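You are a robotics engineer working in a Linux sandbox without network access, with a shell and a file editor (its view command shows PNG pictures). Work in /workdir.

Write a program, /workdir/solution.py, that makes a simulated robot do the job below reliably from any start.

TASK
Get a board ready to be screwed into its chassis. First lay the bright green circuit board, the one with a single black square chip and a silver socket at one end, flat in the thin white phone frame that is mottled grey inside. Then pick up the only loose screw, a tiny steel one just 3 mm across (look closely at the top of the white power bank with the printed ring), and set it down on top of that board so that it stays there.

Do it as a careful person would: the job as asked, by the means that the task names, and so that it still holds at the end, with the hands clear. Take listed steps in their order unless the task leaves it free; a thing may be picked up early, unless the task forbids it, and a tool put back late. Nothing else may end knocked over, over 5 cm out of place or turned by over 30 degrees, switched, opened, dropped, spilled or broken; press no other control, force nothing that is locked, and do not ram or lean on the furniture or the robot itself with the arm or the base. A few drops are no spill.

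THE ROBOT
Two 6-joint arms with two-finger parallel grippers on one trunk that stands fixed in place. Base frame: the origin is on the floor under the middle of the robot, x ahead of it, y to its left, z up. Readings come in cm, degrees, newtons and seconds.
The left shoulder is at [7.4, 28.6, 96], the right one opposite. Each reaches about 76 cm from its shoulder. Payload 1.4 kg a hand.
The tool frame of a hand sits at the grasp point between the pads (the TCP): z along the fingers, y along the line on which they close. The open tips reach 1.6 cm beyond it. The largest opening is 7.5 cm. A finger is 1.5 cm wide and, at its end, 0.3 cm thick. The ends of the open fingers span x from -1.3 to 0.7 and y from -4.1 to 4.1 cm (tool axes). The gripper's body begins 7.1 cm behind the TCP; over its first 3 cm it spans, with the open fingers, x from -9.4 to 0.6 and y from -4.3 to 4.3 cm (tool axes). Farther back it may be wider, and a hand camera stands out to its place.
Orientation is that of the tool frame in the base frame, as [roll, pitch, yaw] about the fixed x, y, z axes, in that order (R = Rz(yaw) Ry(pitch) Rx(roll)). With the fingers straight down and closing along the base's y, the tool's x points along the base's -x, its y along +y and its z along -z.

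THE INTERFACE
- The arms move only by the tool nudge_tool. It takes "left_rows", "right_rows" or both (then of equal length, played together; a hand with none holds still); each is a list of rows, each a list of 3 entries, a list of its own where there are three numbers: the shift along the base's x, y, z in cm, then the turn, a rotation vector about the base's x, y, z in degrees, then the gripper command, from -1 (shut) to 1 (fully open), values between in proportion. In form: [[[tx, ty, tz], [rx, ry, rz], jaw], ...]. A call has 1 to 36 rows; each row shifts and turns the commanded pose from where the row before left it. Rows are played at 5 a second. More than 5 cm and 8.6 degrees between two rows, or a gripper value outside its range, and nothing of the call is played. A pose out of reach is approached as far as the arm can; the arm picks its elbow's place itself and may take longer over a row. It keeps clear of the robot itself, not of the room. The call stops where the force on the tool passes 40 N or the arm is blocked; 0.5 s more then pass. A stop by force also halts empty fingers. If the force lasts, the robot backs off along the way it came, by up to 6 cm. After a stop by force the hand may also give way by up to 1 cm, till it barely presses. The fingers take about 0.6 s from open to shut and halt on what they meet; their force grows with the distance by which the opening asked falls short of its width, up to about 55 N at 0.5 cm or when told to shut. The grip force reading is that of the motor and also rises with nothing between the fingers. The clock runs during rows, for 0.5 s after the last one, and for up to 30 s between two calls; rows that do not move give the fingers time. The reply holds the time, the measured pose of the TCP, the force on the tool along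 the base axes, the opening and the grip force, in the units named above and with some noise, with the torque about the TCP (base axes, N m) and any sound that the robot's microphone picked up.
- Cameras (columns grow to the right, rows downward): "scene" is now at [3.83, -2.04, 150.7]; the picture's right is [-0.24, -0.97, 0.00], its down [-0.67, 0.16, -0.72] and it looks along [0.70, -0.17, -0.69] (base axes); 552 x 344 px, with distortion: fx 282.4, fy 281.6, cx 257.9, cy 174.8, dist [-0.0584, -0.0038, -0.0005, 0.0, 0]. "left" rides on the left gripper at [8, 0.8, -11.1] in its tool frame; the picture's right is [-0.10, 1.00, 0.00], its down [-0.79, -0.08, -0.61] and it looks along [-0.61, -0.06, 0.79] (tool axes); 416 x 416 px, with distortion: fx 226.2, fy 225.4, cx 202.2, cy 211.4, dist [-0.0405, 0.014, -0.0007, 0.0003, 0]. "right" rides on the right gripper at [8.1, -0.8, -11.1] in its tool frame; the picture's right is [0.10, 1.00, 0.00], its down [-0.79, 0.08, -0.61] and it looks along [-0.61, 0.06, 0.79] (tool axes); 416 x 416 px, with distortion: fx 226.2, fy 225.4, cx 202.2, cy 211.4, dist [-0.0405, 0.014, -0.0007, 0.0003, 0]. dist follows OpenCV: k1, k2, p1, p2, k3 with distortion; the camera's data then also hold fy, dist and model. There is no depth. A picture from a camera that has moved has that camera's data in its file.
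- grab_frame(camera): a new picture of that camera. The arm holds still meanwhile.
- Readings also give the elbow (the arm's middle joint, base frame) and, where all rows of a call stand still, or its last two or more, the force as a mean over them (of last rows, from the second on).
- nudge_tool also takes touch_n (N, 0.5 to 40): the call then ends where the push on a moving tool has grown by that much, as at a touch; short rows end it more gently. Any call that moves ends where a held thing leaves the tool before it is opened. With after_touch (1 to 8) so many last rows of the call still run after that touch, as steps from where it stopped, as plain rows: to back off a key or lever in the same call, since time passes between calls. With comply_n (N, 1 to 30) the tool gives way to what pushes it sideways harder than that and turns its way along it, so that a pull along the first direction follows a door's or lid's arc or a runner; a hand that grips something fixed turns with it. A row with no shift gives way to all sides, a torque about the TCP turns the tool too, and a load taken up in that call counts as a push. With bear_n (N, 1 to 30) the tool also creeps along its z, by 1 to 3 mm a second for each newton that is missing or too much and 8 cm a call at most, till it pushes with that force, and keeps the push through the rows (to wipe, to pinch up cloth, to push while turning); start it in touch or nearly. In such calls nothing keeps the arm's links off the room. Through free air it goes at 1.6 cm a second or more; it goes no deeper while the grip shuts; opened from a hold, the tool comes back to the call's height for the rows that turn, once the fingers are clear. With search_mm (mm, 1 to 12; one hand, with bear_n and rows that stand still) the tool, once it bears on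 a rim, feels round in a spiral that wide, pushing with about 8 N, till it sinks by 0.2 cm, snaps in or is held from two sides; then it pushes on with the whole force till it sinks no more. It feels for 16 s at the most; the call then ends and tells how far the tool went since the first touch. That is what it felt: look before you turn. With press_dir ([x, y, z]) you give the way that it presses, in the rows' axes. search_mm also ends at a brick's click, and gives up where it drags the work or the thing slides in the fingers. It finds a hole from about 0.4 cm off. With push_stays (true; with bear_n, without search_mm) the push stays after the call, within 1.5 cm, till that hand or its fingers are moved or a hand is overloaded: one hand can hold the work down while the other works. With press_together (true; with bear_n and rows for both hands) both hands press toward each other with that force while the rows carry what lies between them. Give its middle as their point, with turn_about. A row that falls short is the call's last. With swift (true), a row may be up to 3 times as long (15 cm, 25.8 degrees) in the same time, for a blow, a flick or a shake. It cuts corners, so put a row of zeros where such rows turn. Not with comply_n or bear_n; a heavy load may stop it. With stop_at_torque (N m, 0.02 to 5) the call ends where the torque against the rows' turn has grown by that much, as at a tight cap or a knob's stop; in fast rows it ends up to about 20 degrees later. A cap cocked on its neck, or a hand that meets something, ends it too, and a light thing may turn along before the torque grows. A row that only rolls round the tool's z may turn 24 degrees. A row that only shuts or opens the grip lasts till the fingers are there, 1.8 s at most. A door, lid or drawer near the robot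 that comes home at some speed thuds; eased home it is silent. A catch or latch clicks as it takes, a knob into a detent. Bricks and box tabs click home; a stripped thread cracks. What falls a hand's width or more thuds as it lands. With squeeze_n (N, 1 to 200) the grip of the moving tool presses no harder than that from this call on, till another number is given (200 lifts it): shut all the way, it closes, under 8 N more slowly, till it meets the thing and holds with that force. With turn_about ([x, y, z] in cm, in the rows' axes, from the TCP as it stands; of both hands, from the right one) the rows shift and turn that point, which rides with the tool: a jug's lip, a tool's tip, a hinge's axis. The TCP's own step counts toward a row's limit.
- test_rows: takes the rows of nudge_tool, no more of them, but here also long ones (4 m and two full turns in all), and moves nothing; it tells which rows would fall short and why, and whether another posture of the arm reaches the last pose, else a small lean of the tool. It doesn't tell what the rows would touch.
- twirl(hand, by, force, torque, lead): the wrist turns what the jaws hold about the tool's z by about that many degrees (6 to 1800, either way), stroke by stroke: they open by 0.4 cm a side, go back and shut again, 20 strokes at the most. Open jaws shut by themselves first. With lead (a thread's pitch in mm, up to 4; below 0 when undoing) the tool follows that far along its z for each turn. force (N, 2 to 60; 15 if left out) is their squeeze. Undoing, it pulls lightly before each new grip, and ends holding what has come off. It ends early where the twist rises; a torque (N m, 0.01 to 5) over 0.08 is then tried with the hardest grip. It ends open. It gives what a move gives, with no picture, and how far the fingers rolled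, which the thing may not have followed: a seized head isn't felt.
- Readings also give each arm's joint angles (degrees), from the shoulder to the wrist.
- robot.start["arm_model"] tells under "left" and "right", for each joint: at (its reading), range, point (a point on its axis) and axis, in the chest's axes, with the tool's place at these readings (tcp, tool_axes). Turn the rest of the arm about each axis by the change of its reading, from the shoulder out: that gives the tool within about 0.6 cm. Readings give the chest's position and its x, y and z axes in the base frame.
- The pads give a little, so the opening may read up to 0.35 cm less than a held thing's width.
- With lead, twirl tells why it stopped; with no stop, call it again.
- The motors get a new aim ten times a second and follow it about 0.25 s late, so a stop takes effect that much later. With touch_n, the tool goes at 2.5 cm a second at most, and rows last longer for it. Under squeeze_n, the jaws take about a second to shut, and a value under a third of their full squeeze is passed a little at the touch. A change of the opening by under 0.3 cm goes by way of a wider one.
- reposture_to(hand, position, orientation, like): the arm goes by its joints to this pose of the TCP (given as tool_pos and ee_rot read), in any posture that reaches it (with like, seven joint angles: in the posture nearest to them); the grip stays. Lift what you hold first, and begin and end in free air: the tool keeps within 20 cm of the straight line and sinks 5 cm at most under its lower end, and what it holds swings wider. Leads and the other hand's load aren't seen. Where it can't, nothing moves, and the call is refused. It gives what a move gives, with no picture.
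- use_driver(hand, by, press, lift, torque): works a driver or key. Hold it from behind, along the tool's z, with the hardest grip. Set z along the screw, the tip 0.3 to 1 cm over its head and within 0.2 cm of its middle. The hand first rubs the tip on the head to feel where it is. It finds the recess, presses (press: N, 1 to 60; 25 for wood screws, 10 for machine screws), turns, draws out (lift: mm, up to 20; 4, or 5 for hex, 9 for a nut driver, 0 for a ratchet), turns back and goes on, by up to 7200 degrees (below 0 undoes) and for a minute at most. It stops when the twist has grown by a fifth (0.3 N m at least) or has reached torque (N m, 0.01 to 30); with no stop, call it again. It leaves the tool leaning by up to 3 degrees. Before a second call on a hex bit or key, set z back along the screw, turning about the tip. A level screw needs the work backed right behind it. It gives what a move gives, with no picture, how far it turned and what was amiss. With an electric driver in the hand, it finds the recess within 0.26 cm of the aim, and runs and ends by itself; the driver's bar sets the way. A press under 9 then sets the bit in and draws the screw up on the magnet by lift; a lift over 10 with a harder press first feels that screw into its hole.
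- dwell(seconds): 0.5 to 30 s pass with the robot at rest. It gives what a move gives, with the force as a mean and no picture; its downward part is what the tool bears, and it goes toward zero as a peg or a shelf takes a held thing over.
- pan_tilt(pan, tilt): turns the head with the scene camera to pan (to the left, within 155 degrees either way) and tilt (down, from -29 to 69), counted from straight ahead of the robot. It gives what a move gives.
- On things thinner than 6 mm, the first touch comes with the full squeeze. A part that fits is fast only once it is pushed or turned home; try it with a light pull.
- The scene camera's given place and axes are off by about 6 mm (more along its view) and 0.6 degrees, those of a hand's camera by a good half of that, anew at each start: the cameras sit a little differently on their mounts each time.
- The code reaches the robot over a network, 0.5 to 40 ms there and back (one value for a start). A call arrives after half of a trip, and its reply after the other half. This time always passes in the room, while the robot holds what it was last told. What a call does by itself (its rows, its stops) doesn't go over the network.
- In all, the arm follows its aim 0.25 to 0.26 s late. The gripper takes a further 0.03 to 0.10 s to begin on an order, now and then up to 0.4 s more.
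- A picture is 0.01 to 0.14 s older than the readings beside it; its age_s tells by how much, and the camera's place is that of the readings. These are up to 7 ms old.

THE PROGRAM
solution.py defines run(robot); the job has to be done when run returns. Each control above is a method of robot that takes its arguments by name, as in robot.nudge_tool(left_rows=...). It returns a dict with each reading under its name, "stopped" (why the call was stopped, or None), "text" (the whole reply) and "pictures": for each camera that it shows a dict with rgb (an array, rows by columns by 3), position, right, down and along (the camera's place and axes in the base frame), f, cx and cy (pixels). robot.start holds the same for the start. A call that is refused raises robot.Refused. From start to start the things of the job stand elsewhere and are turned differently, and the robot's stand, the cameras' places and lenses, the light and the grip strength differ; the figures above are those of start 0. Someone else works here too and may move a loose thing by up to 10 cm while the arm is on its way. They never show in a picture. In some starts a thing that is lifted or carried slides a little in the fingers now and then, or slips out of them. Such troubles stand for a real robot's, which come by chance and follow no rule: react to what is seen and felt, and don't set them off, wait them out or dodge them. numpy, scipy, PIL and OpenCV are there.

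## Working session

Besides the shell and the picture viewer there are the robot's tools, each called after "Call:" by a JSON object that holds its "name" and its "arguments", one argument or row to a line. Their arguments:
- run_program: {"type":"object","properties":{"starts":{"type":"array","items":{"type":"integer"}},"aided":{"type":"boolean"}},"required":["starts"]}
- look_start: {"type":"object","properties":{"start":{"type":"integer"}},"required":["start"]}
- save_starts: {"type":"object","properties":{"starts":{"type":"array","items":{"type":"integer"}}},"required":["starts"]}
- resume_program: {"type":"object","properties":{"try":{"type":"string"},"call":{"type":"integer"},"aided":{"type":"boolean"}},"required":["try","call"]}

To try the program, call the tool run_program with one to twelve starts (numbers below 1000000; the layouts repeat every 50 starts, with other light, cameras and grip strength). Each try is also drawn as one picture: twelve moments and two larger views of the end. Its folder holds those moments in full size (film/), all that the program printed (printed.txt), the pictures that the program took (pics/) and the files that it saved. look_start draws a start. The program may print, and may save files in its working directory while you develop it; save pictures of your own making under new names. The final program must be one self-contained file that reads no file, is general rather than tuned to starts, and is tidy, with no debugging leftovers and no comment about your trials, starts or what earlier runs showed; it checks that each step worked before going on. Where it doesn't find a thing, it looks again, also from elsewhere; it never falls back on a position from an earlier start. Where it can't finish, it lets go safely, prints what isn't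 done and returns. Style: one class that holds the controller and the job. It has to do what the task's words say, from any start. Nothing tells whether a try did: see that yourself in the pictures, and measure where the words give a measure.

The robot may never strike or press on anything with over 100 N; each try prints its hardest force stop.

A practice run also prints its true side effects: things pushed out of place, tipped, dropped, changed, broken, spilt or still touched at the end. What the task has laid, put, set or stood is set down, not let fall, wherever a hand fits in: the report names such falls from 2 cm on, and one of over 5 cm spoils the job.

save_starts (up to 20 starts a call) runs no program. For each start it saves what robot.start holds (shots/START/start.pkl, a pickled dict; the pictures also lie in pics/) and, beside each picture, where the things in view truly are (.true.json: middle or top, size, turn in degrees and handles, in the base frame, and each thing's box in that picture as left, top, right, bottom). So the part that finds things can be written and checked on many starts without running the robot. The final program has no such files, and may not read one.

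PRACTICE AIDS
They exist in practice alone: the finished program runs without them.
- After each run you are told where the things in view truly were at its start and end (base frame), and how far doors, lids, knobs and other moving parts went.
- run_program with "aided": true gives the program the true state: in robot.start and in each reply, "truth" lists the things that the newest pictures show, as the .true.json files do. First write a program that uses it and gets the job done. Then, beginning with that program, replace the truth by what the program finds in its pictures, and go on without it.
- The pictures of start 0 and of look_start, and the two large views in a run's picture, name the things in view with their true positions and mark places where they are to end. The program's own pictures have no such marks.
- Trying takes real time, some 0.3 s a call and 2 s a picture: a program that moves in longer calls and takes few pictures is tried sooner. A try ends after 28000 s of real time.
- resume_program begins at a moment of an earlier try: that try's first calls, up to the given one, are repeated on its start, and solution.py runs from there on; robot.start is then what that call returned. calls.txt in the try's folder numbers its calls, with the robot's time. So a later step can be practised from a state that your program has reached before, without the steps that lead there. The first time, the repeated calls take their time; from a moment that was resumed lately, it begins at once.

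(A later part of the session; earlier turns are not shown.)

```bash
cd /workdir; ls; cat build.sh; wc -l src/*; cat src/a_head.py src/b_kin.py
```

```text
__pycache__
build.sh
pics
runs
shots
solution.py
src
src_old1
start0
tools
view
#!/bin/bash
cd /workdir; cat src/a_head.py src/b_kin.py src/c_vis.py src/d_find.py $(ls src/e_*.py 2>/dev/null) "$@" > solution.py; python3 -m py_compile solution.py
  105 src/a_head.py
  188 src/b_kin.py
  190 src/c_vis.py
   81 src/d_find.py
   27 src/dev.py
  126 src/e_board.py
  717 total
"""Lay the green board in the phone frame, then set the loose screw down on the board.

Lengths are in cm and angles in degrees. A pose is a 4 x 4 matrix in the base frame, and the
pose of a hand is taken midway between the ends of its fingers. The arms' readings are off by
some degrees, so every close look at a thing that lies flat also tells how the hand truly stands.
"""
import itertools
from types import SimpleNamespace

import cv2
import numpy as np
from scipy.ndimage import map_coordinates
from scipy.optimize import least_squares
from scipy.spatial.transform import Rotation

HANDS = ("left", "right")
JOINTS = [0, 1, 3, 4, 5, 6]
BENCH_HEIGHT = 76.0
TIP_BEYOND_TCP = 1.6
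WIDEST_OPENING = 7.5
TIP_CORNERS = np.array([[0.6, 0, 0], [-0.46, 0, 0]])
CELL = 0.05

BOARD = SimpleNamespace(name="board", length=9.0, width=6.0, height=0.16, corner=0.4)
FRAME = SimpleNamespace(name="frame", length=14.8, width=7.2, height=0.6, corner=1.4)
BANK = SimpleNamespace(name="power bank", length=19.0, width=8.0, height=1.8, corner=1.4)
SCREW = SimpleNamespace(name="screw", height=0.3)

# Outline of a finger as its own hand's camera sees it; y counts from the finger's pad.
FINGER = np.array([
    [-3.41, 0.0, -4.19], [-2.24, 0.0, -2.30], [-1.13, 0.0, -0.80], [-0.46, 0.0, -0.15],
    [0.64, 0.0, -0.16], [0.5, 0.35, 0.0], [0.5, 0.53, -1.02], [0.5, 0.82, -2.64],
    [0.5, 1.64, -4.62], [0.5, 2.36, -6.35]])


def pose(position=(0, 0, 0), turn=(0, 0, 0)):
    """The pose with this position and rotation vector."""
    matrix = np.eye(4)
    matrix[:3, :3] = cv2.Rodrigues(np.radians(np.asarray(turn, float)))[0]
    matrix[:3, 3] = position
    return matrix


def turn_of(matrix):
    return Rotation.from_matrix(matrix[:3, :3]).as_rotvec(degrees=True)


def yaw_of(matrix):
    return np.degrees(np.arctan2(matrix[1, 0], matrix[0, 0]))


def wrap(angle, period=360):
    return (angle + period / 2) % period - period / 2


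def inverse(matrix):
    return np.linalg.inv(matrix)


def apply(matrix, points):
    return np.asarray(points, float) @ matrix[:3, :3].T + matrix[:3, 3]


def about(point, turn):
    """The motion that turns everything about this point."""
    return pose(point, turn) @ pose(-np.asarray(point, float))


def raised(matrix, height):
    return pose((0, 0, height)) @ matrix


def hand_pose(point, yaw=0.0, lean=0.0):
    """Fingers down on the point with the camera facing along yaw; lean swings the wrist back."""
    return pose(point, (0, 0, yaw)) @ pose(turn=(0, 180 - lean, 0))


def resting_pose(point, yaw, lean):
    """Like hand_pose, but with the fingers' lowest corner at the height of the point."""
    upright = hand_pose(point, yaw, lean)
    return raised(upright, point[2] - apply(upright, TIP_CORNERS)[:, 2].min())


def distance_outside(thing, place, points):
    """How far points lie outside a thing's outline, seen from above; negative inside it."""
    local = np.abs(apply(inverse(place), points)[..., :2])
    return (local - [thing.length / 2, thing.width / 2]).max(-1)


def blur(image, sigma):
    return cv2.GaussianBlur(image.astype(np.float32), (0, 0), sigma / CELL)


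def require(condition, trouble):
    if not condition:
        raise RuntimeError(trouble)


class Job:
    def __init__(self, robot):
        self.robot = robot
        self.state = robot.start
        self.arms = {hand: self.describe_arm(hand) for hand in HANDS}
        self.places = {}

    # ------------------------------------------------------------------ kinematics

    def describe_arm(self, hand):
        start = self.robot.start
        model = start["arm_model"][hand]
        chest = np.array(start["chest position"])
        axes = np.array(model["axis"])[JOINTS]
        tool = pose(chest + model["tcp"], turn_of(np.array(model["tool_axes"]).T))
        return SimpleNamespace(
            at=np.array(model["at"])[JOINTS], range=np.array(model["range"])[JOINTS],
            points=np.array(model["point"])[JOINTS] + chest,
            axes=axes / np.linalg.norm(axes, axis=1, keepdims=True),
            tip=tool @ pose((0, 0, TIP_BEYOND_TCP)), aim=self.reading(hand), jaw=1.0,
            mount=inverse(self.reading(hand)) @ self.camera_pose(start["pictures"][hand]),
            mount_shift=np.zeros(3), errors=[], load=None, shut_reading=0.0)

    def reading(self, hand):
        turn = Rotation.from_euler("xyz", self.state[hand + "_ee_rot"], degrees=True)
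        tool = pose(self.state[hand + "_tool_pos"], turn.as_rotvec(degrees=True))
        return tool @ pose((0, 0, TIP_BEYOND_TCP))

    def error_near(self, hand, point):
        """The tilt and the height that the hand's readings lack there, going by the looks taken nearest."""
        samples = [(1e-9, np.zeros(4))] + [(1 / (np.linalg.norm(place - point) ** 4 + 50), error)
                                           for place, error in self.arms[hand].errors]
        return sum(weight * error for weight, error in samples) / sum(weight for weight, _ in samples)

    def as_true(self, hand, read):
        error = self.error_near(hand, read[:3, 3])
        return raised(about(read[:3, 3], error[:3]) @ read, error[3])

    def as_read(self, hand, true):
        error = self.error_near(hand, true[:3, 3])
        return raised(about(true[:3, 3], -error[:3]) @ true, -error[3])

    def where(self, hand):
        return self.as_true(hand, self.reading(hand))

    def forward(self, hand, angles):
        """The hand's pose at these joint angles, and its Jacobian."""
        arm = self.arms[hand]
        chain, axes, points = np.eye(4), [], []
        for axis, point, change in zip(arm.axes, arm.points, angles - arm.at):
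            axes.append(chain[:3, :3] @ axis)
            points.append(apply(chain, point))
            chain = chain @ about(point, axis * change)
        tip = chain @ arm.tip
        return tip, np.vstack([np.cross(axes, tip[:3, 3] - np.array(points)).T, np.array(axes).T])

    def solve(self, hand, target, margin=1.0):
        """Joint angles for a pose that keep a margin from the stops and from a straight elbow."""
        arm = self.arms[hand]
        low, high = arm.range[:, 0] + margin, arm.range[:, 1] - margin
        low[2] = 18 + 3 * margin
        offset = target[:2, 3] - arm.points[0, :2]
        bearing = np.degrees(np.arctan2(offset[1], offset[0]))
        roll = wrap(np.degrees(np.arctan2(-target[0, 1], target[1, 1])) - bearing)
        angles = np.array([bearing * arm.axes[0, 2], 45, 75, 50, 90, -roll * arm.axes[0, 2]])
        weight = np.array([1, 1, 1, 20, 20, 20.0])
        previous = np.inf
        for step in range(40):
            angles = np.clip(angles, low, high)
            tip, jacobian = self.forward(hand, angles)
            error = weight * np.r_[target[:3, 3] - tip[:3, 3], np.radians(turn_of(target @ inverse(tip)))]
            size = np.linalg.norm(error)
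            if size < 0.01:
                return angles
            if step > 5 and size > 0.95 * previous:
                break
            previous, jacobian = size, jacobian * weight[:, None]
            change = np.degrees(np.linalg.solve(jacobian.T @ jacobian + 0.3 * np.eye(6), jacobian.T @ error))
            angles = angles + change * min(1, 30 / np.abs(change).max())
        return None

    def reaches(self, hand, target, margin=4.0, heights=(0, 2)):
        return all(self.solve(hand, self.as_read(hand, raised(target, height)), margin) is not None
                   for height in heights)

    def bearing(self, hand, point):
        offset = point - self.arms[hand].points[0]
        return np.degrees(np.arctan2(offset[1], offset[0]))

    def above(self, hand, target, height):
        """The pose this far over the target, drawn back toward the shoulder if the arm needs that."""
        back = -pose(turn=(0, 0, self.bearing(hand, target[:3, 3])))[:3, 0]
        poses = (pose(step * back) @ raised(target, height) for step in range(9))
        return next((p for p in poses if self.reaches(hand, p, 2, (0,))), raised(target, height))

    def swung(self, hand, start, height):
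        """A pose near the hand after a turn of the shoulder alone that lifts it by this height."""
        twist = self.forward(hand, self.joint_angles(hand))[1][:, 1]
        twist = twist * height / twist[2]
        return pose(twist[:3]) @ about(start[:3, 3], np.degrees(twist[3:])) @ start

    # ------------------------------------------------------------------ motion

    def play(self, hand, path, speed=15.0, rest=1, **options):
        """Lead the hand's aim through these poses (as read), at most at this speed in cm/s."""
        arm = self.arms[hand]
        rows = []
        for target in path:
            shift = (target - arm.aim) @ [0, 0, -TIP_BEYOND_TCP, 1]
            turn = turn_of(target @ inverse(arm.aim))
            count = int(np.ceil(max(5 * np.linalg.norm(shift) / speed, np.linalg.norm(turn) / 8, 1e-6)))
            rows += [[(shift[:3] / count).tolist(), (turn / count).tolist(), arm.jaw]] * count
            arm.aim = target
        rows += [[[0, 0, 0], [0, 0, 0], arm.jaw]] * rest
        for first in range(0, len(rows), 36):
            self.state = self.robot.nudge_tool(**{hand + "_rows": rows[first:first + 36]}, **options)
            if self.state["stopped"]:
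                break
        if self.state["stopped"] or np.linalg.norm((arm.aim - self.reading(hand))[:3, 3]) > 3.5:
            arm.aim = self.reading(hand)
        require(not self.state["stopped"], f"the {hand} hand stopped: {self.state['stopped']}")

    def set_jaw(self, hand, opening, **options):
        self.arms[hand].jaw = 2 * opening / WIDEST_OPENING - 1
        self.play(hand, [], rest=3, **options)

    def joint_angles(self, hand):
        return np.array(self.state[hand + "_joint angles"])[JOINTS]

    def travel(self, hand, target):
        """Go to a pose in free air by way of the joints, never sinking below the straight line."""
        arm = self.arms[hand]
        goal = self.as_read(hand, target)
        end = self.solve(hand, goal)
        require(end is not None, f"the {hand} hand can't reach its goal")
        for _ in range(3):
            begin, height = self.joint_angles(hand), self.reading(hand)[2, 3]
            count = int(np.abs(end - begin).max() / 5) + 1
            path = []
            for share in np.arange(1, count) / count:
                waypoint = self.forward(hand, begin + share * (end - begin))[0]
                path.append(raised(waypoint, max(0, height + share * (goal[2, 3] - height) - waypoint[2, 3])))
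            self.play(hand, path + [goal], speed=9 if arm.load else 18)
            here = self.reading(hand)
            if np.linalg.norm((goal - here)[:3, 3]) < 2 and np.linalg.norm(turn_of(goal @ inverse(here))) < 4:
                return
            arm.aim = here
        require(False, f"the {hand} hand fell short of its goal")

    def land(self, hand, target, tolerance=0.15):
        """Bring the fingers down on a surface at the target pose, and leave them touching it lightly.

        Just above it, a fading wiggle frees the joints from their friction; from there only the
        shoulder turns, so that the other joints stay as they were set."""
        arm = self.arms[hand]
        goal = self.as_read(hand, target)
        aim = self.swung(hand, goal, 1.2)
        for _ in range(4):
            angles = self.solve(hand, aim, 0)
            require(angles is not None, f"the {hand} hand can't reach down there")
            wiggle = [angles + np.array([0.5, 0, -1.1, 0.7, 0.6, 0.7]) * (-1) ** k * (1 - k / 8) for k in range(8)]
            self.play(hand, [aim] + [self.forward(hand, each)[0] for each in wiggle] + [aim], speed=6)
            here = self.reading(hand)
            landing = self.swung(hand, here, goal[2, 3] - here[2, 3])
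            shift, turn = (goal - landing)[:3, 3], turn_of(goal @ inverse(landing))
            if np.linalg.norm(shift) < tolerance and np.linalg.norm(turn) < 5 * tolerance:
                break
            aim = pose(0.7 * shift) @ about(aim[:3, 3], 0.7 * turn) @ arm.aim
        self.touch_down(hand, 1.9)

    def touch_down(self, hand, first_step):
        """Lower the hand till it trails its aim by more than friction explains, then ease off."""
        arm = self.arms[hand]
        for step in [first_step] + [0.35] * 14:
            self.play(hand, [self.swung(hand, arm.aim, -step)], speed=2.5)
            here = self.reading(hand)
            lever = np.linalg.norm(here[:2, 3] - arm.points[0, :2])
            if here[2, 3] - arm.aim[2, 3] > lever * np.radians(1.5):
                self.play(hand, [self.swung(hand, here, -lever * np.radians(0.6))])
                return
        require(False, f"the {hand} hand found no surface under it")

    def lift(self, hand, height):
        self.play(hand, [self.swung(hand, self.reading(hand), height + 0.7)], speed=4)

    def park(self, hand):
        target = hand_pose((27, 40 if hand == "left" else -42, 93))
        here = self.where(hand)
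        if np.linalg.norm((target - here)[:3, 3]) > 4:
            if here[2, 3] < BENCH_HEIGHT + 6:
                self.lift(hand, BENCH_HEIGHT + 7 - here[2, 3])
            self.travel(hand, target)
        if self.arms[hand].jaw < 1:
            self.set_jaw(hand, WIDEST_OPENING)
```

```bash
cd /workdir; cat src/c_vis.py src/d_find.py
```

```text
    # ------------------------------------------------------------------ pictures

    @staticmethod
    def camera_pose(picture):
        axes = np.array([picture["right"], picture["down"], picture["along"]]).T
        return pose(picture["position"], turn_of(axes))

    @staticmethod
    def project(view, points):
        local = apply(inverse(view.camera), points)
        x, y = (local[..., i] / np.maximum(local[..., 2], 1e-3) for i in (0, 1))
        x, y = np.clip(x, -1.6, 1.6), np.clip(y, -1.6, 1.6)
        lens, r2 = view.lens, x * x + y * y
        k1, k2, p1, p2, k3 = lens["dist"]
        radial = 1 + r2 * (k1 + r2 * (k2 + r2 * k3))
        return np.stack([lens["cx"] + lens["f"] * (x * radial + 2 * p1 * x * y + p2 * (r2 + 2 * x * x)),
                         lens["cy"] + lens["fy"] * (y * radial + p1 * (r2 + 2 * y * y) + 2 * p2 * x * y)], -1)

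    @staticmethod
    def sample(image, pixels, mode="constant"):
        return map_coordinates(image, [pixels[..., 1], pixels[..., 0]], order=1, mode=mode)

    def view_of(self, camera, picture):
        """A picture with its camera's true pose and the pixels that the hand itself leaves free."""
        rgb = picture["rgb"].astype(np.float32)
        view = SimpleNamespace(name=camera, lens=picture, rgb=rgb, camera=self.camera_pose(picture),
                               free=np.ones(rgb.shape[:2], np.float32))
        view.pivot = view.camera[:3, 3]
        smooth = cv2.GaussianBlur(rgb, (0, 0), 0.8)
        view.brown = cv2.dilate((smooth[..., 0] - smooth[..., 2]) / (smooth[..., 0] + 15), np.ones((3, 3)))
        if camera in HANDS:
            arm = self.arms[camera]
            view.hand = self.as_true(camera, view.camera @ inverse(arm.mount))
            view.camera = view.hand @ pose(arm.mount_shift) @ arm.mount
            view.pivot = view.hand[:3, 3]
            for finger in self.finger_outlines(camera):
                self.hide(view, apply(view.hand, finger), 2)
            rack = [[0.6, y, z] for z, ys in ((-6.3, (-7, 0, 7)), (-11, (7, 0, -7))) for y in ys]
            self.hide(view, apply(view.hand, rack), 2)
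        return view

    def look(self, camera):
        return self.view_of(camera, self.robot.grab_frame(camera=camera)["pictures"][camera])

    def hide(self, view, polygon, margin):
        pixels = [np.round(self.project(view, polygon)).astype(np.int32)]
        cv2.fillPoly(view.free, pixels, 0)
        cv2.polylines(view.free, pixels, True, 0, 2 * margin + 1)

    def finger_outlines(self, hand):
        finger = FINGER + [0, self.state[hand + "_opening"] / 2, 0]
        return finger, finger * [1, -1, 1]

    def find_edges(self, view, points, directions, strength, reach):
        """Across each point of an outline, the subpixel place where strength(profile) peaks."""
        pixels = self.project(view, points)
        along = self.project(view, points + 0.01 * directions) - pixels
        normals = along[:, ::-1] * [1, -1] / (np.linalg.norm(along, axis=1, keepdims=True) + 1e-12)
        steps = np.arange(-reach - 1, reach + 1.01, 0.25)
        lines = pixels[:, None] + normals[:, None] * steps[:, None]
        profile = np.stack([self.sample(view.rgb[..., i], lines) for i in range(3)], -1)
        jump = strength(profile[:, :-8], profile[:, 8:], np.stack([lines[:, :-8], lines[:, 8:]]))
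        steps = steps[4:-4]
        peak = jump.max(1)
        weight = np.clip(jump - peak[:, None] / 2, 0, None) * (np.abs(steps - steps[jump.argmax(1), None]) < 2.5)
        offsets = (weight * steps).sum(1) / (weight.sum(1) + 1e-9)
        return pixels + normals * offsets[:, None], normals, peak

    def calibrate_mount(self, hand, picture):
        """Find how the camera sits on the hand from where it sees the open fingers."""
        arm = self.arms[hand]
        points, directions = [], []
        for finger in self.finger_outlines(hand):
            for a, b in zip(finger[:-1], finger[1:]):
                for share in np.arange(0.1, 1, 0.2):
                    points.append(a + share * (b - a))
                    directions.append(b - a)
        points, directions = np.array(points), np.array(directions)
        view = SimpleNamespace(lens=picture, rgb=cv2.GaussianBlur(picture["rgb"].astype(np.float32), (0, 0), 0.7))

        def contrast(inner, outer, _):
            change = inner - outer
            return np.hypot(change.mean(-1), 2.5 * (change[..., 0] - change[..., 2]))

        def misses(shift):
            view.camera = pose(shift) @ arm.mount
            return ((self.project(view, points) - edges) * normals).sum(1)[peak > 14]

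        best = np.inf
        for across in ((0, 0, 0), (0.4, 0, 0.3), (-0.4, 0, -0.3), (0, 0.4, 0), (0, -0.4, 0)):
            shift = np.array(across, float)
            for reach in (8, 5, 3, 3):
                view.camera = pose(shift) @ arm.mount
                edges, normals, peak = self.find_edges(view, points, directions, contrast, reach)
                shift = least_squares(lambda s: np.r_[misses(s), s], shift, loss="cauchy", f_scale=0.5).x
            cost = -np.exp(-misses(shift) ** 2).sum()
            if cost < best:
                best, arm.mount_shift = cost, shift

    @staticmethod
    def rim_of(thing, height=0.0):
        corners = np.array([[1, 1], [-1, 1], [-1, -1], [1, -1]]) * [thing.length / 2, thing.width / 2]
        return np.c_[corners, np.full(4, height)]

    @staticmethod
    def greenness(rgb):
        return rgb[..., 1] - (rgb[..., 0] + rgb[..., 2]) / 2

    def fit_outline(self, view, thing, guess, slack=(2.0, 0.5), reaches=(8, 4, 2, 2)):
        """Fit a thing's pose to its outline; slack is how far its tilt and height may differ from the guess."""
        corners = self.rim_of(thing)
        points, directions = [], []
        for a, b in zip(corners, np.roll(corners, -1, 0)):
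            length = np.linalg.norm(b - a)
            for distance in np.linspace(thing.corner, length - thing.corner, 24):
                points.append(a + (b - a) * distance / length)
                directions.append((b - a) / length)
        points, directions = np.array(points), np.array(directions)
        inside = self.project(view, apply(guess, 0.6 * points + [0, 0, thing.height]))
        tint = np.percentile(self.sample(view.brown, inside, "nearest"), 35)

        def step_out(outer, inner, lines):
            if thing is BOARD:
                jump = (self.greenness(inner) - self.greenness(outer)) / (0.15 * inner[..., 1] + 6)
            else:
                jump = (inner[..., 2] - outer[..., 2]) / (0.3 * outer[..., 2] + 6)
                jump = jump * (self.sample(view.brown, 1.5 * lines[0] - 0.5 * lines[1]) > tint + 0.09)
            return np.where((self.sample(view.free, lines) > 0.99).all(0), jump, 0)

        def moved(change):
            return pose(change[3:]) @ about(view.pivot, change[:3]) @ guess

        def misses(change):
            return ((self.project(view, apply(moved(change), points)) - edges) * normals).sum(1)

        change = np.zeros(6)
        for reach in reaches:
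            eye = apply(inverse(moved(change)), view.camera[:3, 3])
            faces_camera = np.cross(eye - points, directions)[:, 2] > 0
            points[:, 2] = np.where(faces_camera, 0, thing.height)
            edges, normals, peak = self.find_edges(view, apply(moved(change), points),
                                                   directions @ moved(change)[:3, :3].T, step_out, reach)
            found = peak > 1
            if found.sum() < 12:
                return None
            prior = 0.8 / np.array([slack[0], slack[0], 60, 30, 30, slack[1]])
            fit = least_squares(lambda c: np.r_[misses(c)[found], c * prior], change,
                                loss="soft_l1" if reach > 2 else "cauchy", f_scale=0.5)
            change = fit.x
        visible = self.sample(cv2.erode(view.free, np.ones((5, 5))),
                              self.project(view, apply(moved(change), points))) > 0.99
        good = found & visible & (np.abs(misses(change)) < 1.0)
        return SimpleNamespace(pose=moved(change), support=good.sum() / max(visible.sum(), 1), seen=good.mean(),
                               sides=good.reshape(4, -1).sum(1), edges=edges[good],
                               strain=np.abs(change[[0, 1, 5]] / [slack[0], slack[0], slack[1]]).max())

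    def guess_places(self, view, thing, centre, radius, base, count=4):
        """The likeliest poses of a thing, from a picture redrawn as seen from straight above."""
        cell = 0.35
        steps = np.arange(-radius - thing.length / 2, radius + thing.length / 2, cell)
        x, y = np.meshgrid(centre[0] + steps, centre[1] + steps)
        pixels = self.project(view, np.stack([x, y, np.full_like(x, base + thing.height / 2)], -1))
        known = self.sample(view.free, pixels) > 0.99
        if known.sum() < 100:
            return []
        rgb = np.stack([self.sample(view.rgb[..., i], pixels) for i in range(3)], -1)
        alike = np.clip((rgb[..., 1] - rgb[..., ::2].max(-1)) / (0.12 * rgb[..., 1] + 3), 0, 1)
        if thing is not BOARD:
            wood = np.percentile(rgb[..., 2][known], 35)
            pale = np.clip((rgb.min(-1) / (wood + 1) - 1.25) / 0.6, 0, 1)
            alike = np.maximum(pale, alike) if thing is FRAME else pale
        evidence = np.where(known, alike - 0.5, 0).astype(np.float32)
        span = np.arange(-int(thing.length * 0.6 / cell) - 3, int(thing.length * 0.6 / cell) + 4) * cell
        u, v = np.meshgrid(span, span)
        yaws, scores = np.arange(0, 180, 6), []
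        for yaw in np.radians(yaws):
            outside = np.maximum(np.abs(u * np.cos(yaw) + v * np.sin(yaw)) - thing.length / 2,
                                 np.abs(v * np.cos(yaw) - u * np.sin(yaw)) - thing.width / 2)
            inner, ring = outside < -0.2, (outside > 0.3) & (outside < 1.5)
            kernel = (inner / inner.sum() - ring / ring.sum()).astype(np.float32)
            scores.append(cv2.filter2D(evidence, -1, kernel, borderType=cv2.BORDER_CONSTANT))
        score, yaw = np.max(scores, 0), yaws[np.argmax(scores, 0)]
        score[np.hypot(x - centre[0], y - centre[1]) > radius] = 0
        guesses = []
        while len(guesses) < count and score.max() > 0.3:
            best = np.unravel_index(score.argmax(), score.shape)
            guesses.append((score[best], pose((x[best], y[best], base), (0, 0, yaw[best]))))
            score[np.hypot(x - x[best], y - y[best]) < 4] = 0
        return guesses

    # ------------------------------------------------------------------ finding things

    def survey(self):
        """With both hands out of the way, note where the head camera sees the three things."""
        for hand in HANDS:
            self.park(hand)
        missing = [BANK, FRAME, BOARD]
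        for pan, tilt in ((-4, 54), (-25, 60), (18, 60), (-4, 42)):
            self.state = self.robot.pan_tilt(pan=pan, tilt=tilt)
            view = self.bench_view = self.look("scene")
            for thing in (BANK, FRAME, BOARD):
                ranked = []
                for score, guess in self.guess_places(view, thing, (52, -4), 42, BENCH_HEIGHT):
                    view.pivot = guess[:3, 3]
                    fit = self.fit_outline(view, thing, guess, (0.3, 0.3), (3, 2, 2))
                    if score > 0.6 and fit and fit.support > 0.55 and fit.strain < 45:
                        ranked.append((score + fit.support - fit.strain / 200, guess[:3, 3], yaw_of(fit.pose)))
                if ranked:
                    _, position, yaw = max(ranked, key=lambda entry: entry[0])
                    self.places[thing.name] = pose(position, (0, 0, yaw))
                    missing = [other for other in missing if other is not thing]
                    if thing is BANK:
                        self.hide(view, apply(self.places[BANK.name], self.rim_of(BANK, 1.0)), 0)
            if not missing:
                return
        require(False, "not found on the bench: " + ", ".join(thing.name for thing in missing))

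    def best_fit(self, view, thing, guess, slack, radius=13.0):
        """The best fit of a thing's outline at or around a guess, or None."""
        others = self.guess_places(view, thing, guess[:2, 3], radius, guess[2, 3], 2) if radius else []
        guesses = [guess] + [other @ pose(turn=(0, 0, 180 * round((yaw_of(guess) - yaw_of(other)) / 180)))
                             for _, other in others]
        fits = [self.fit_outline(view, thing, each, slack, reaches)
                for each in guesses for reaches in ((5, 3, 2, 2), (24, 14, 8, 5, 3, 2))]
        fits = [fit for fit in fits
                if fit and fit.support > 0.75 and fit.seen > 0.3 and fit.strain < 4 and (fit.sides > 4).sum() >= 3]
        return max(fits, key=lambda fit: fit.seen + fit.support - 0.03 * fit.strain, default=None)

    def spot(self, view, thing, base=BENCH_HEIGHT):
        """Find a flat-lying thing in a hand's picture, and learn from it how the hand truly stands."""
        arm = self.arms[view.name]
        last = self.places[thing.name]
        known = any(np.linalg.norm(place - view.pivot) < 10 for place, _ in arm.errors)
        fit = self.best_fit(view, thing, raised(last, base - last[2, 3]), (1.5, 0.5) if known else (4.0, 1.2))
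        if fit is None:
            return None
        tilt = np.degrees(np.cross(fit.pose[:3, 2], [0, 0, 1]))
        levelling = about(view.pivot, tilt)
        sag = base - (levelling @ fit.pose)[2, 3]
        levelling = raised(levelling, sag)
        error = self.error_near(view.name, view.pivot) + np.r_[tilt, sag]
        view.camera, view.hand = levelling @ view.camera, levelling @ view.hand
        view.pivot = view.hand[:3, 3]
        arm.errors = [entry for entry in arm.errors if np.linalg.norm(entry[0] - view.pivot) > 9]
        arm.errors.append((view.pivot, error))
        place = levelling @ fit.pose
        self.places[thing.name] = pose(place[:3, 3], (0, 0, yaw_of(place)))
        return self.places[thing.name]

    def viewpoint(self, hand, point, ahead, yaw=None, least_lean=10):
        """A pose within reach that has the point at this place in the hand's own axes."""
        bearing = self.bearing(hand, point)
        for facing in (bearing if yaw is None else yaw, bearing):
            for lean in range(least_lean, 52, 4):
                target = hand_pose(point, facing, lean) @ pose(-np.asarray(ahead, float))
                if self.reaches(hand, target, 3, (0,)):
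                    return target
        require(False, f"the {hand} hand can't get a view there")

    def inspect(self, hand, thing, base=BENCH_HEIGHT, ahead=(1.5, 0, 9), yaw=None, least_lean=10):
        """Take a good look at a thing from above, moving again if it isn't where it was thought to be."""
        for turn in (0, 0, 25, -25):
            point = np.r_[self.places[thing.name][:2, 3], base + thing.height]
            facing = (self.bearing(hand, point) if yaw is None else yaw) + turn
            self.travel(hand, self.viewpoint(hand, point, ahead, facing, least_lean))
            view = self.look(hand)
            place = self.spot(view, thing, base)
            if place is not None and np.linalg.norm(place[:2, 3] - point[:2]) < 1.5:
                return view
        require(False, f"the {hand} hand's camera doesn't find the {thing.name}")
```

```bash
cd /workdir; cat src/e_board.py src/dev.py; cat tools/load.py tools/lg.py
```

```text
    # ------------------------------------------------------------------ the board

    @staticmethod
    def board_grip(lean, along):
        """The hand's pose in the board's axes, with the fingers on its two long edges."""
        return resting_pose((along, 0, 0), 0, lean)

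    def seat(self, flip, along, roll):
        """The board's pose in the frame; with roll, it stands on one long edge there, ready to be laid down."""
        flat = self.places[FRAME.name] @ pose((0, 0, FRAME.height), (0, 0, flip)) @ pose((along, 0, 0))
        return flat @ about((0, -np.sign(roll) * BOARD.width / 2, 0), (roll, 0, 0))

    def easiest_seat(self, hand, grip, margin, worst=np.inf):
        """The cost and the terms of the flattest, most central seat that the hand reaches with this grip."""
        options = sorted((abs(roll) + 3 * abs(along), flip, along, roll)
                         for flip in (0, 180) for along in (0, -1.2) for roll in range(-30, 31, 3))
        for cost, *terms in options:
            if cost < worst and self.reaches(hand, self.seat(*terms) @ grip, margin):
                return cost, terms
        return np.inf, None

    def plan_board(self, hands):
        """Choose the hand and the grip that both pick the board up and lay it in the frame."""
        board = self.places[BOARD.name]
        best, plan = np.inf, None
        for lean, along, hand in itertools.product(range(6, 41, 6), (0, -2.5, 2.5), hands):
            grip = self.board_grip(lean, along)
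            for flip in (0, 180):
                picking = board @ pose(turn=(0, 0, flip)) @ grip
                tips = apply(picking, [[0, y, 0] for y in (-3.9, 3.9)])
                crowded = any(distance_outside(other, self.places[other.name], tips).min() < 0.9
                              for other in (FRAME, BANK))
                cost = 0.2 * lean + abs(along) + 25 * crowded
                if cost < best and self.reaches(hand, picking):
                    cost += self.easiest_seat(hand, grip, 5, best - cost)[0]
                    if cost < best:
                        best, plan = cost, SimpleNamespace(hand=hand, flip=flip, grip=grip)
        require(plan, "no grip both picks the board up and reaches the frame")
        return plan

    def pick_board(self, plan):
        """Close in on the board step by step, grip it by its long edges and lift it."""
        hand = plan.hand
        self.places[BOARD.name] = self.places[BOARD.name] @ pose(turn=(0, 0, plan.flip))
        heights = [7, 3]
        for _ in range(7):
            before = self.places[BOARD.name]
            self.travel(hand, self.above(hand, before @ plan.grip, heights[0]))
            board = self.spot(self.look(hand), BOARD)
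            require(board is not None, "the board isn't to be seen under the hand")
            if np.linalg.norm((board - before)[:3, 3]) < 1.2:
                heights.pop(0)
            if not heights:
                break
        require(not heights, "the board doesn't lie still")
        self.land(hand, board @ plan.grip, 0.2)
        view = self.look(hand)
        fit = self.best_fit(view, BOARD, board, (1.5, 0.5), 0)
        require(fit and abs(apply(inverse(fit.pose), view.pivot)[1]) < 0.7, "the fingers don't straddle the board")
        self.set_jaw(hand, 0, squeeze_n=15)
        self.arms[hand].load = BOARD
        require(self.holds(hand), "the fingers missed the board")
        self.lift(hand, 3)

    def holds(self, hand):
        arm = self.arms[hand]
        opening = self.state[hand + "_opening"] - arm.shut_reading
        if arm.load is BOARD:
            return abs(opening - BOARD.width) < 0.6
        return arm.load is SCREW and 0.07 < opening < 0.6

    def held_board(self, view, grip):
        """The hand's pose in the held board's axes, as seen; the board is then hidden in the view."""
        fit = self.best_fit(view, BOARD, view.hand @ inverse(grip), (6.0, 0.4), 0)
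        require(fit and self.holds(view.name), "the board is no longer in the hand")
        self.hide(view, apply(fit.pose, self.rim_of(BOARD)), 3)
        return inverse(fit.pose) @ view.hand

    def place_board(self, hand, grip):
        """Carry the board over the frame, line the two up by sight, set it down and let go."""
        grip = self.held_board(self.look(hand), grip)
        heights = [3, 2]
        for _ in range(7):
            before = self.places[FRAME.name]
            terms = self.easiest_seat(hand, grip, 3)[1]
            require(terms, "the frame is out of reach with this grip")
            self.travel(hand, self.above(hand, self.seat(*terms) @ grip, heights[0]))
            view = self.look(hand)
            grip = self.held_board(view, grip)
            frame = self.spot(view, FRAME)
            require(frame is not None, "the frame isn't to be seen under the board")
            if np.linalg.norm((frame - before)[:3, 3]) < 1.2:
                heights.pop(0)
            if not heights:
                break
        require(not heights, "the frame doesn't lie still")
        self.land(hand, self.seat(*terms) @ grip, 0.12)
        self.release(hand, BOARD.width + 0.9)
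        self.places[BOARD.name] = self.seat(*terms[:2], 0)

    def release(self, hand, opening):
        self.set_jaw(hand, opening)
        self.arms[hand].load = None
        self.lift(hand, 3)

    def board_is_seated(self, view):
        """Whether the view shows the board lying flat on the frame's floor, within its outline."""
        last = self.places[BOARD.name]
        fit = self.best_fit(view, BOARD, raised(last, BENCH_HEIGHT + FRAME.height - last[2, 3]), (4.0, 0.5))
        if fit is None:
            return False
        corners = apply(fit.pose, self.rim_of(BOARD) * 0.97)
        overhang = distance_outside(FRAME, self.places[FRAME.name], corners).max()
        self.places[BOARD.name] = pose(fit.pose[:3, 3], (0, 0, yaw_of(fit.pose)))
        return overhang < 0.1 and fit.pose[2, 2] > np.cos(np.radians(4))

    def lay_board(self):
        self.survey()
        hand = self.plan_board(HANDS).hand
        self.inspect(hand, FRAME)
        plan = self.plan_board([hand])
        self.pick_board(plan)
        self.place_board(hand, plan.grip)
        self.set_jaw(hand, WIDEST_OPENING)
        require(self.board_is_seated(self.inspect(hand, FRAME)), "the board doesn't lie flat within the frame")


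import pickle,builtins
_out=open('out.txt','w')
def print(*a): builtins.print(*a,file=_out,flush=True)
np.set_printoptions(precision=2,suppress=True,linewidth=200)
class Dev(Job):
    log=[]
    def say(s,h,tag=''):
        L=s.state; a=s.arms[h]; r=s.reading(h); w=s.where(h)
        print(tag,h[0],'true',w[:3,3],'lag',(r-a.aim)[:3,3],np.round(turn_of(r@inverse(a.aim)),1),'F',L.get(h+'_mean force',L[h+'_ft_force']),'op',L[h+'_opening'],L[h+'_finger_force'],L['stopped'] or '',L['clock'])
    def look(s,c):
        r=s.robot.grab_frame(camera=c); s.truth={t['name']:t for t in r.get('truth',[])}
        import copy
        s.log.append(dict(cam=c,pic=r['pictures'][c],state={k:v for k,v in s.state.items() if k not in('pictures','text')},truth=s.truth,arms={h:vars(copy.deepcopy(a)) for h,a in s.arms.items()},places=dict(s.places)))
        return s.view_of(c,r['pictures'][c])
    def spot(s,view,thing,*a,**k):
        f=super().spot(view,thing,*a,**k); p=s.places[thing.name]; a=s.arms[view.name]
        print('  spot#%d'%(len(s.log)-1),thing.name,p[:3,3],'%.1f'%yaw_of(p),'tilt',a.tilt[:2],'sag %.2f'%a.sag,'su %.2f seen %.2f st %.1f'%(f.support,f.seen,f.strain) if f else 'NONE')
        return f
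    def tell(s,*names):
        for n,t in s.truth.items():
            if any(x in n for x in names): print('  TRUE',n,t['centre'],t.get('yaw'),'tilt',t.get('tilt'),t.get('size'),t.get('foot_top_z'))
    def dump(s): pickle.dump(s.log,open('log.pkl','wb'))
    def begin(s):
        for h in HANDS: s.calibrate_mount(h,s.robot.start['pictures'][h])
        for h,y in (('left',38),('right',-42)): print(s.travel(h,hand_pose((27,y,93),0)))
        print(s.survey(),{k:(v[:3,3],yaw_of(v)) for k,v in s.places.items()})
import sys,pickle,os,glob; sys.path.insert(0,'/workdir/tools')
from kin import start,truth
exec(''.join(open(f).read() for f in sorted(glob.glob('/workdir/src/[a-e]_*.py'))))
np.set_printoptions(precision=2,suppress=True,linewidth=200)
def load(run): return pickle.load(open(f'/workdir/runs/{run}/log.pkl','rb'))
_j=None
def revive(e,cls=None):
    j=(cls or Job)(SimpleNamespace(start=start(0)))
    import copy
    j.arms={h:SimpleNamespace(**copy.deepcopy(a)) for h,a in e['arms'].items()}; j.places=dict(e['places']); j.state=e['state']
    return j,j.view_of(e['cam'],e['pic'])
def grid(ims,cols,out='/workdir/view/a.png'):
    h=max(i.shape[0] for i in ims); w=max(i.shape[1] for i in ims); rows=(len(ims)+cols-1)//cols
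    M=np.zeros((rows*h,cols*w,3),np.uint8)
    for k,i in enumerate(ims): M[k//cols*h:k//cols*h+i.shape[0],k%cols*w:k%cols*w+i.shape[1]]=np.clip(i if i.ndim==3 else i[...,None],0,255)
    cv2.imwrite(out,M[...,::-1])
import sys,pickle,cv2,numpy as np
# lg.py run scale cols idx[,idx..] [x0,y0,x1,y1]
L=pickle.load(open(f'/workdir/runs/{sys.argv[1]}/log.pkl','rb')); sc=float(sys.argv[2]); cols=int(sys.argv[3]); ims=[]
for i in map(int,sys.argv[4].split(',')):
    im=L[i]['pic']['rgb'][...,::-1]
    if len(sys.argv)>5:
        x0,y0,x1,y1=map(int,sys.argv[5].split(',')); im=im[y0:y1,x0:x1]
    im=cv2.resize(im,None,fx=sc,fy=sc,interpolation=cv2.INTER_CUBIC); cv2.putText(im,'#%d'%i,(3,14),0,0.5,(0,255,255),1); ims.append(im)
h=max(i.shape[0] for i in ims); w=max(i.shape[1] for i in ims); rows=(len(ims)+cols-1)//cols
M=np.zeros((rows*h,cols*w,3),np.uint8)
for k,i in enumerate(ims): M[k//cols*h:k//cols*h+i.shape[0],k%cols*w:k%cols*w+i.shape[1]]=i
cv2.imwrite('/workdir/view/a.png',M)
```

```bash
cd /workdir; cat /tmp/reg.py; echo -------; cat /tmp/common.py; ls /tmp/*.py; ls runs
```

```text
exec(open('/workdir/tools/load.py').read())
CELL=0.04
def gauss(a,s): return cv2.GaussianBlur(a.astype(np.float32),(0,0),s/CELL)
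class J(Job):
    def plan_of(self, view, place, points):
        px=self.project(view,apply(place,points))
        known=self.sample(view.free,px)>0.99
        px=px.astype(np.float32)
        rgb=cv2.remap(view.rgb,px[...,0],px[...,1],cv2.INTER_CUBIC,borderMode=cv2.BORDER_REPLICATE)
        return SimpleNamespace(rgb=rgb,shade=np.log(np.clip(rgb.mean(-1),0,None)+40),known=known,eye=apply(inverse(place),view.camera[:3,3]))
    @staticmethod
    def marks(plan,known,fine,coarse):
        m=lambda s: gauss(plan.shade*known,s)/(gauss(known,s)+1e-6)
        return (m(fine)-m(coarse))*known
    def align(self,view,place,points,ref):
        for blur in (0.4,0.4,0.4,0.2,0.2,0.2,0.1,0.1,0.1,0.07,0.07,0.07):
            plan=self.plan_of(view,place,points); known=plan.known&ref.known
            a,b=self.marks(plan,known,blur,3*blur),self.marks(ref,known,blur,3*blur)
            use=cv2.erode(known.astype(np.uint8),np.ones((5,5)))>0
            gy,gx=np.gradient((a+b)/2,CELL); ray=points-plan.eye
            g=np.stack([gx,gy,-(gx*ray[...,0]+gy*ray[...,1])/ray[...,2]],-1)[use]
            A=np.c_[np.cross(points[use],g),g,-b[use]]; r=(b-a)[use]
            w=1/(1+(r/(2*r.std()))**2)
            damp=np.diag([30,30,3,0,0,.3,0])*(g**2).sum()*1e-3
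            d=np.linalg.solve(A.T@(A*w[:,None])+damp,A.T@(w*r))
            place=place@pose(d[3:6],np.degrees(d[:3]))
        return place,np.corrcoef(a[use],b[use])[0,1]
u,w=np.meshgrid(np.arange(-9.1,9.1,CELL),np.arange(-3.6,3.6,CELL)); PTS=np.stack([u,w,0*u],-1)
-------
CELL=0.04
def gauss(a,s): return cv2.GaussianBlur(a.astype(np.float32),(0,0),s/CELL)
u,w=np.meshgrid(np.arange(-9.1,9.1,CELL),np.arange(-3.6,3.6,CELL)); PTS=np.stack([u,w,0*u],-1)
class J(Dev):
    def plan_of(self, view, place, points):
        px=self.project(view,apply(place,points))
        known=self.sample(view.free,px)>0.99
        px=px.astype(np.float32)
        rgb=cv2.remap(view.rgb,px[...,0],px[...,1],cv2.INTER_CUBIC,borderMode=cv2.BORDER_REPLICATE)
        return SimpleNamespace(rgb=rgb,shade=np.log(np.clip(rgb.mean(-1),0,None)+40),known=known,eye=apply(inverse(place),view.camera[:3,3]))
    @staticmethod
    def marks(plan,known,fine,coarse):
        m=lambda s: gauss(plan.shade*known,s)/(gauss(known,s)+1e-6)
        return (m(fine)-m(coarse))*known
    def align(self,view,place,points,ref):
        for blur in (0.4,0.4,0.4,0.2,0.2,0.2,0.1,0.1,0.1,0.07,0.07,0.07):
            plan=self.plan_of(view,place,points); known=plan.known&ref.known
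            a,b=self.marks(plan,known,blur,3*blur),self.marks(ref,known,blur,3*blur)
            use=cv2.erode(known.astype(np.uint8),np.ones((5,5)))>0
            gy,gx=np.gradient((a+b)/2,CELL); ray=points-plan.eye
            g=np.stack([gx,gy,-(gx*ray[...,0]+gy*ray[...,1])/ray[...,2]],-1)[use]
            A=np.c_[np.cross(points[use],g),g,-b[use]]; r=(b-a)[use]
            w=1/(1+(r/(2*r.std()))**2)
            damp=np.diag([30,30,3,0,0,.3,0])*(g**2).sum()*1e-3
            d=np.linalg.solve(A.T@(A*w[:,None])+damp,A.T@(w*r))
            place=place@pose(d[3:6],np.degrees(d[:3]))
        return place,np.corrcoef(a[use],b[use])[0,1]
    def track(j,h,ref,rel):
        v=j.look(h); j.spot(v,BANK); Q,cc=j.align(v,raised(j.places['power bank'],1.8),PTS,ref)
        if 'tiny loose screw' in j.truth:
            c=np.array(j.truth['tiny loose screw']['centre'])-j.bank; rel[:]=[c[1],-c[0],0]
        S=apply(Q,rel); return v,S,cc
    def swung(j,h,P,height):
        q=j.solve(h,P); tip,jac=j.forward(h,q); q[1]+=np.degrees(height/jac[2,1]); return j.forward(h,q)[0]
    def land(j,h,T):
        j.settle(h,j.swung(h,T,0.5)); a=j.arms[h]
        j.play(h,[j.swung(h,a.aim,-1.6)],speed=2); j.say(h,'pressed')
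        j.play(h,[j.reading(h)]); j.say(h,'relaxed')
    def pick(j,h,ref,rel,yaw,lean,xs):
        def G(S):
            T=hand_pose(S,yaw,lean); low=min(apply(T,[[.6,0,0],[-.46,0,0]])[:,2])-S[2]
            d=apply(T,[xs,0,0])-S
            return pose([-d[0],-d[1],-low])@T
        j.set_jaw(h,2.0)
        S=apply(raised(j.places['power bank'],1.8),rel)
        if not j.travel(h,raised(G(S),3.5)): print('unreachable')
        for z in (1.5,):
            v,S,cc=j.track(h,ref,rel); print('S',S,cc); j.travel(h,raised(G(S),z))
        v,S,cc=j.track(h,ref,rel); T=G(S)
        for k in range(4):
            j.land(h,T); v,S,cc=j.track(h,ref,rel)
            low=min(apply(v.hand,[[.6,0,0],[-.46,0,0]])[:,2]); eye=v.camera[:3,3]
            S2=eye+(S-eye)*(low-eye[2])/(S[2]-eye[2]); loc=apply(inverse(v.hand),S2)
            print('gap by vision %.2f'%(low-S[2]),'screw in tool',apply(inverse(v.hand),S),loc,'cc %.2f'%cc,'rel',rel)
            err=(v.hand[:3,:3]@(loc-[xs,0,loc[2]]))*[1,1,0]
            if k==3 or abs(loc[0]-xs)<0.15 and abs(loc[1])<0.3: break
            T=pose(err)@T
            j.play(h,[j.swung(h,j.arms[h].aim,1.2)])
        j.set_jaw(h,0.9); j.say(h,'0.9'); j.look(h)
        j.set_jaw(h,0,squeeze_n=SQ); j.say(h,'shut'); j.look(h); j.tell('loose screw')
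        j.play(h,[j.swung(h,j.arms[h].aim,3)],speed=4); j.say(h,'lifted'); j.look(h); j.tell('loose screw')
    def put(j,h,p,yaw,lean):
        T=hand_pose(p,yaw,lean); T=raised(T,p[2]-min(apply(T,[[.6,0,0],[-.46,0,0]])[:,2]))
        print(j.travel(h,raised(T,2.5),8)); j.say(h,'over'); j.look(h); j.tell('loose screw')
        j.land(h,T); j.look(h); j.tell('loose screw')
        j.set_jaw(h,1.2); j.say(h,'opened'); j.look(h); j.tell('loose screw')
        j.play(h,[j.swung(h,j.arms[h].aim,3)],speed=4); j.look(h); j.tell('loose screw')
    def overview(j,h='left'):
        b=j.places['power bank'][:3,3]
        for k in range(2):
            j.travel(h,hand_pose(b+[1.5,0,8.5],0,20)); v=j.look(h); j.spot(v,BANK); b=j.places['power bank'][:3,3]
        j.bank=np.array(j.truth['wireless power bank']['centre'])
        return j.plan_of(v,raised(j.places['power bank'],1.8),PTS)
/tmp/common.py
/tmp/e.py
/tmp/f.py
/tmp/p.py
/tmp/r.py
/tmp/reg.py
/tmp/s.py
/tmp/t.py
/tmp/t1.py
/tmp/x.py
/tmp/z.py
003_start0
004_start0
005_start0
005_start5
006_start5
007_start0
007_start1
007_start2
007_start5
008_start0
008_start3
008_start8
008_start9
009_start5
010_start9
011_start9
012_start0
012_start2
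013_start1
014_start2
014_start4
```

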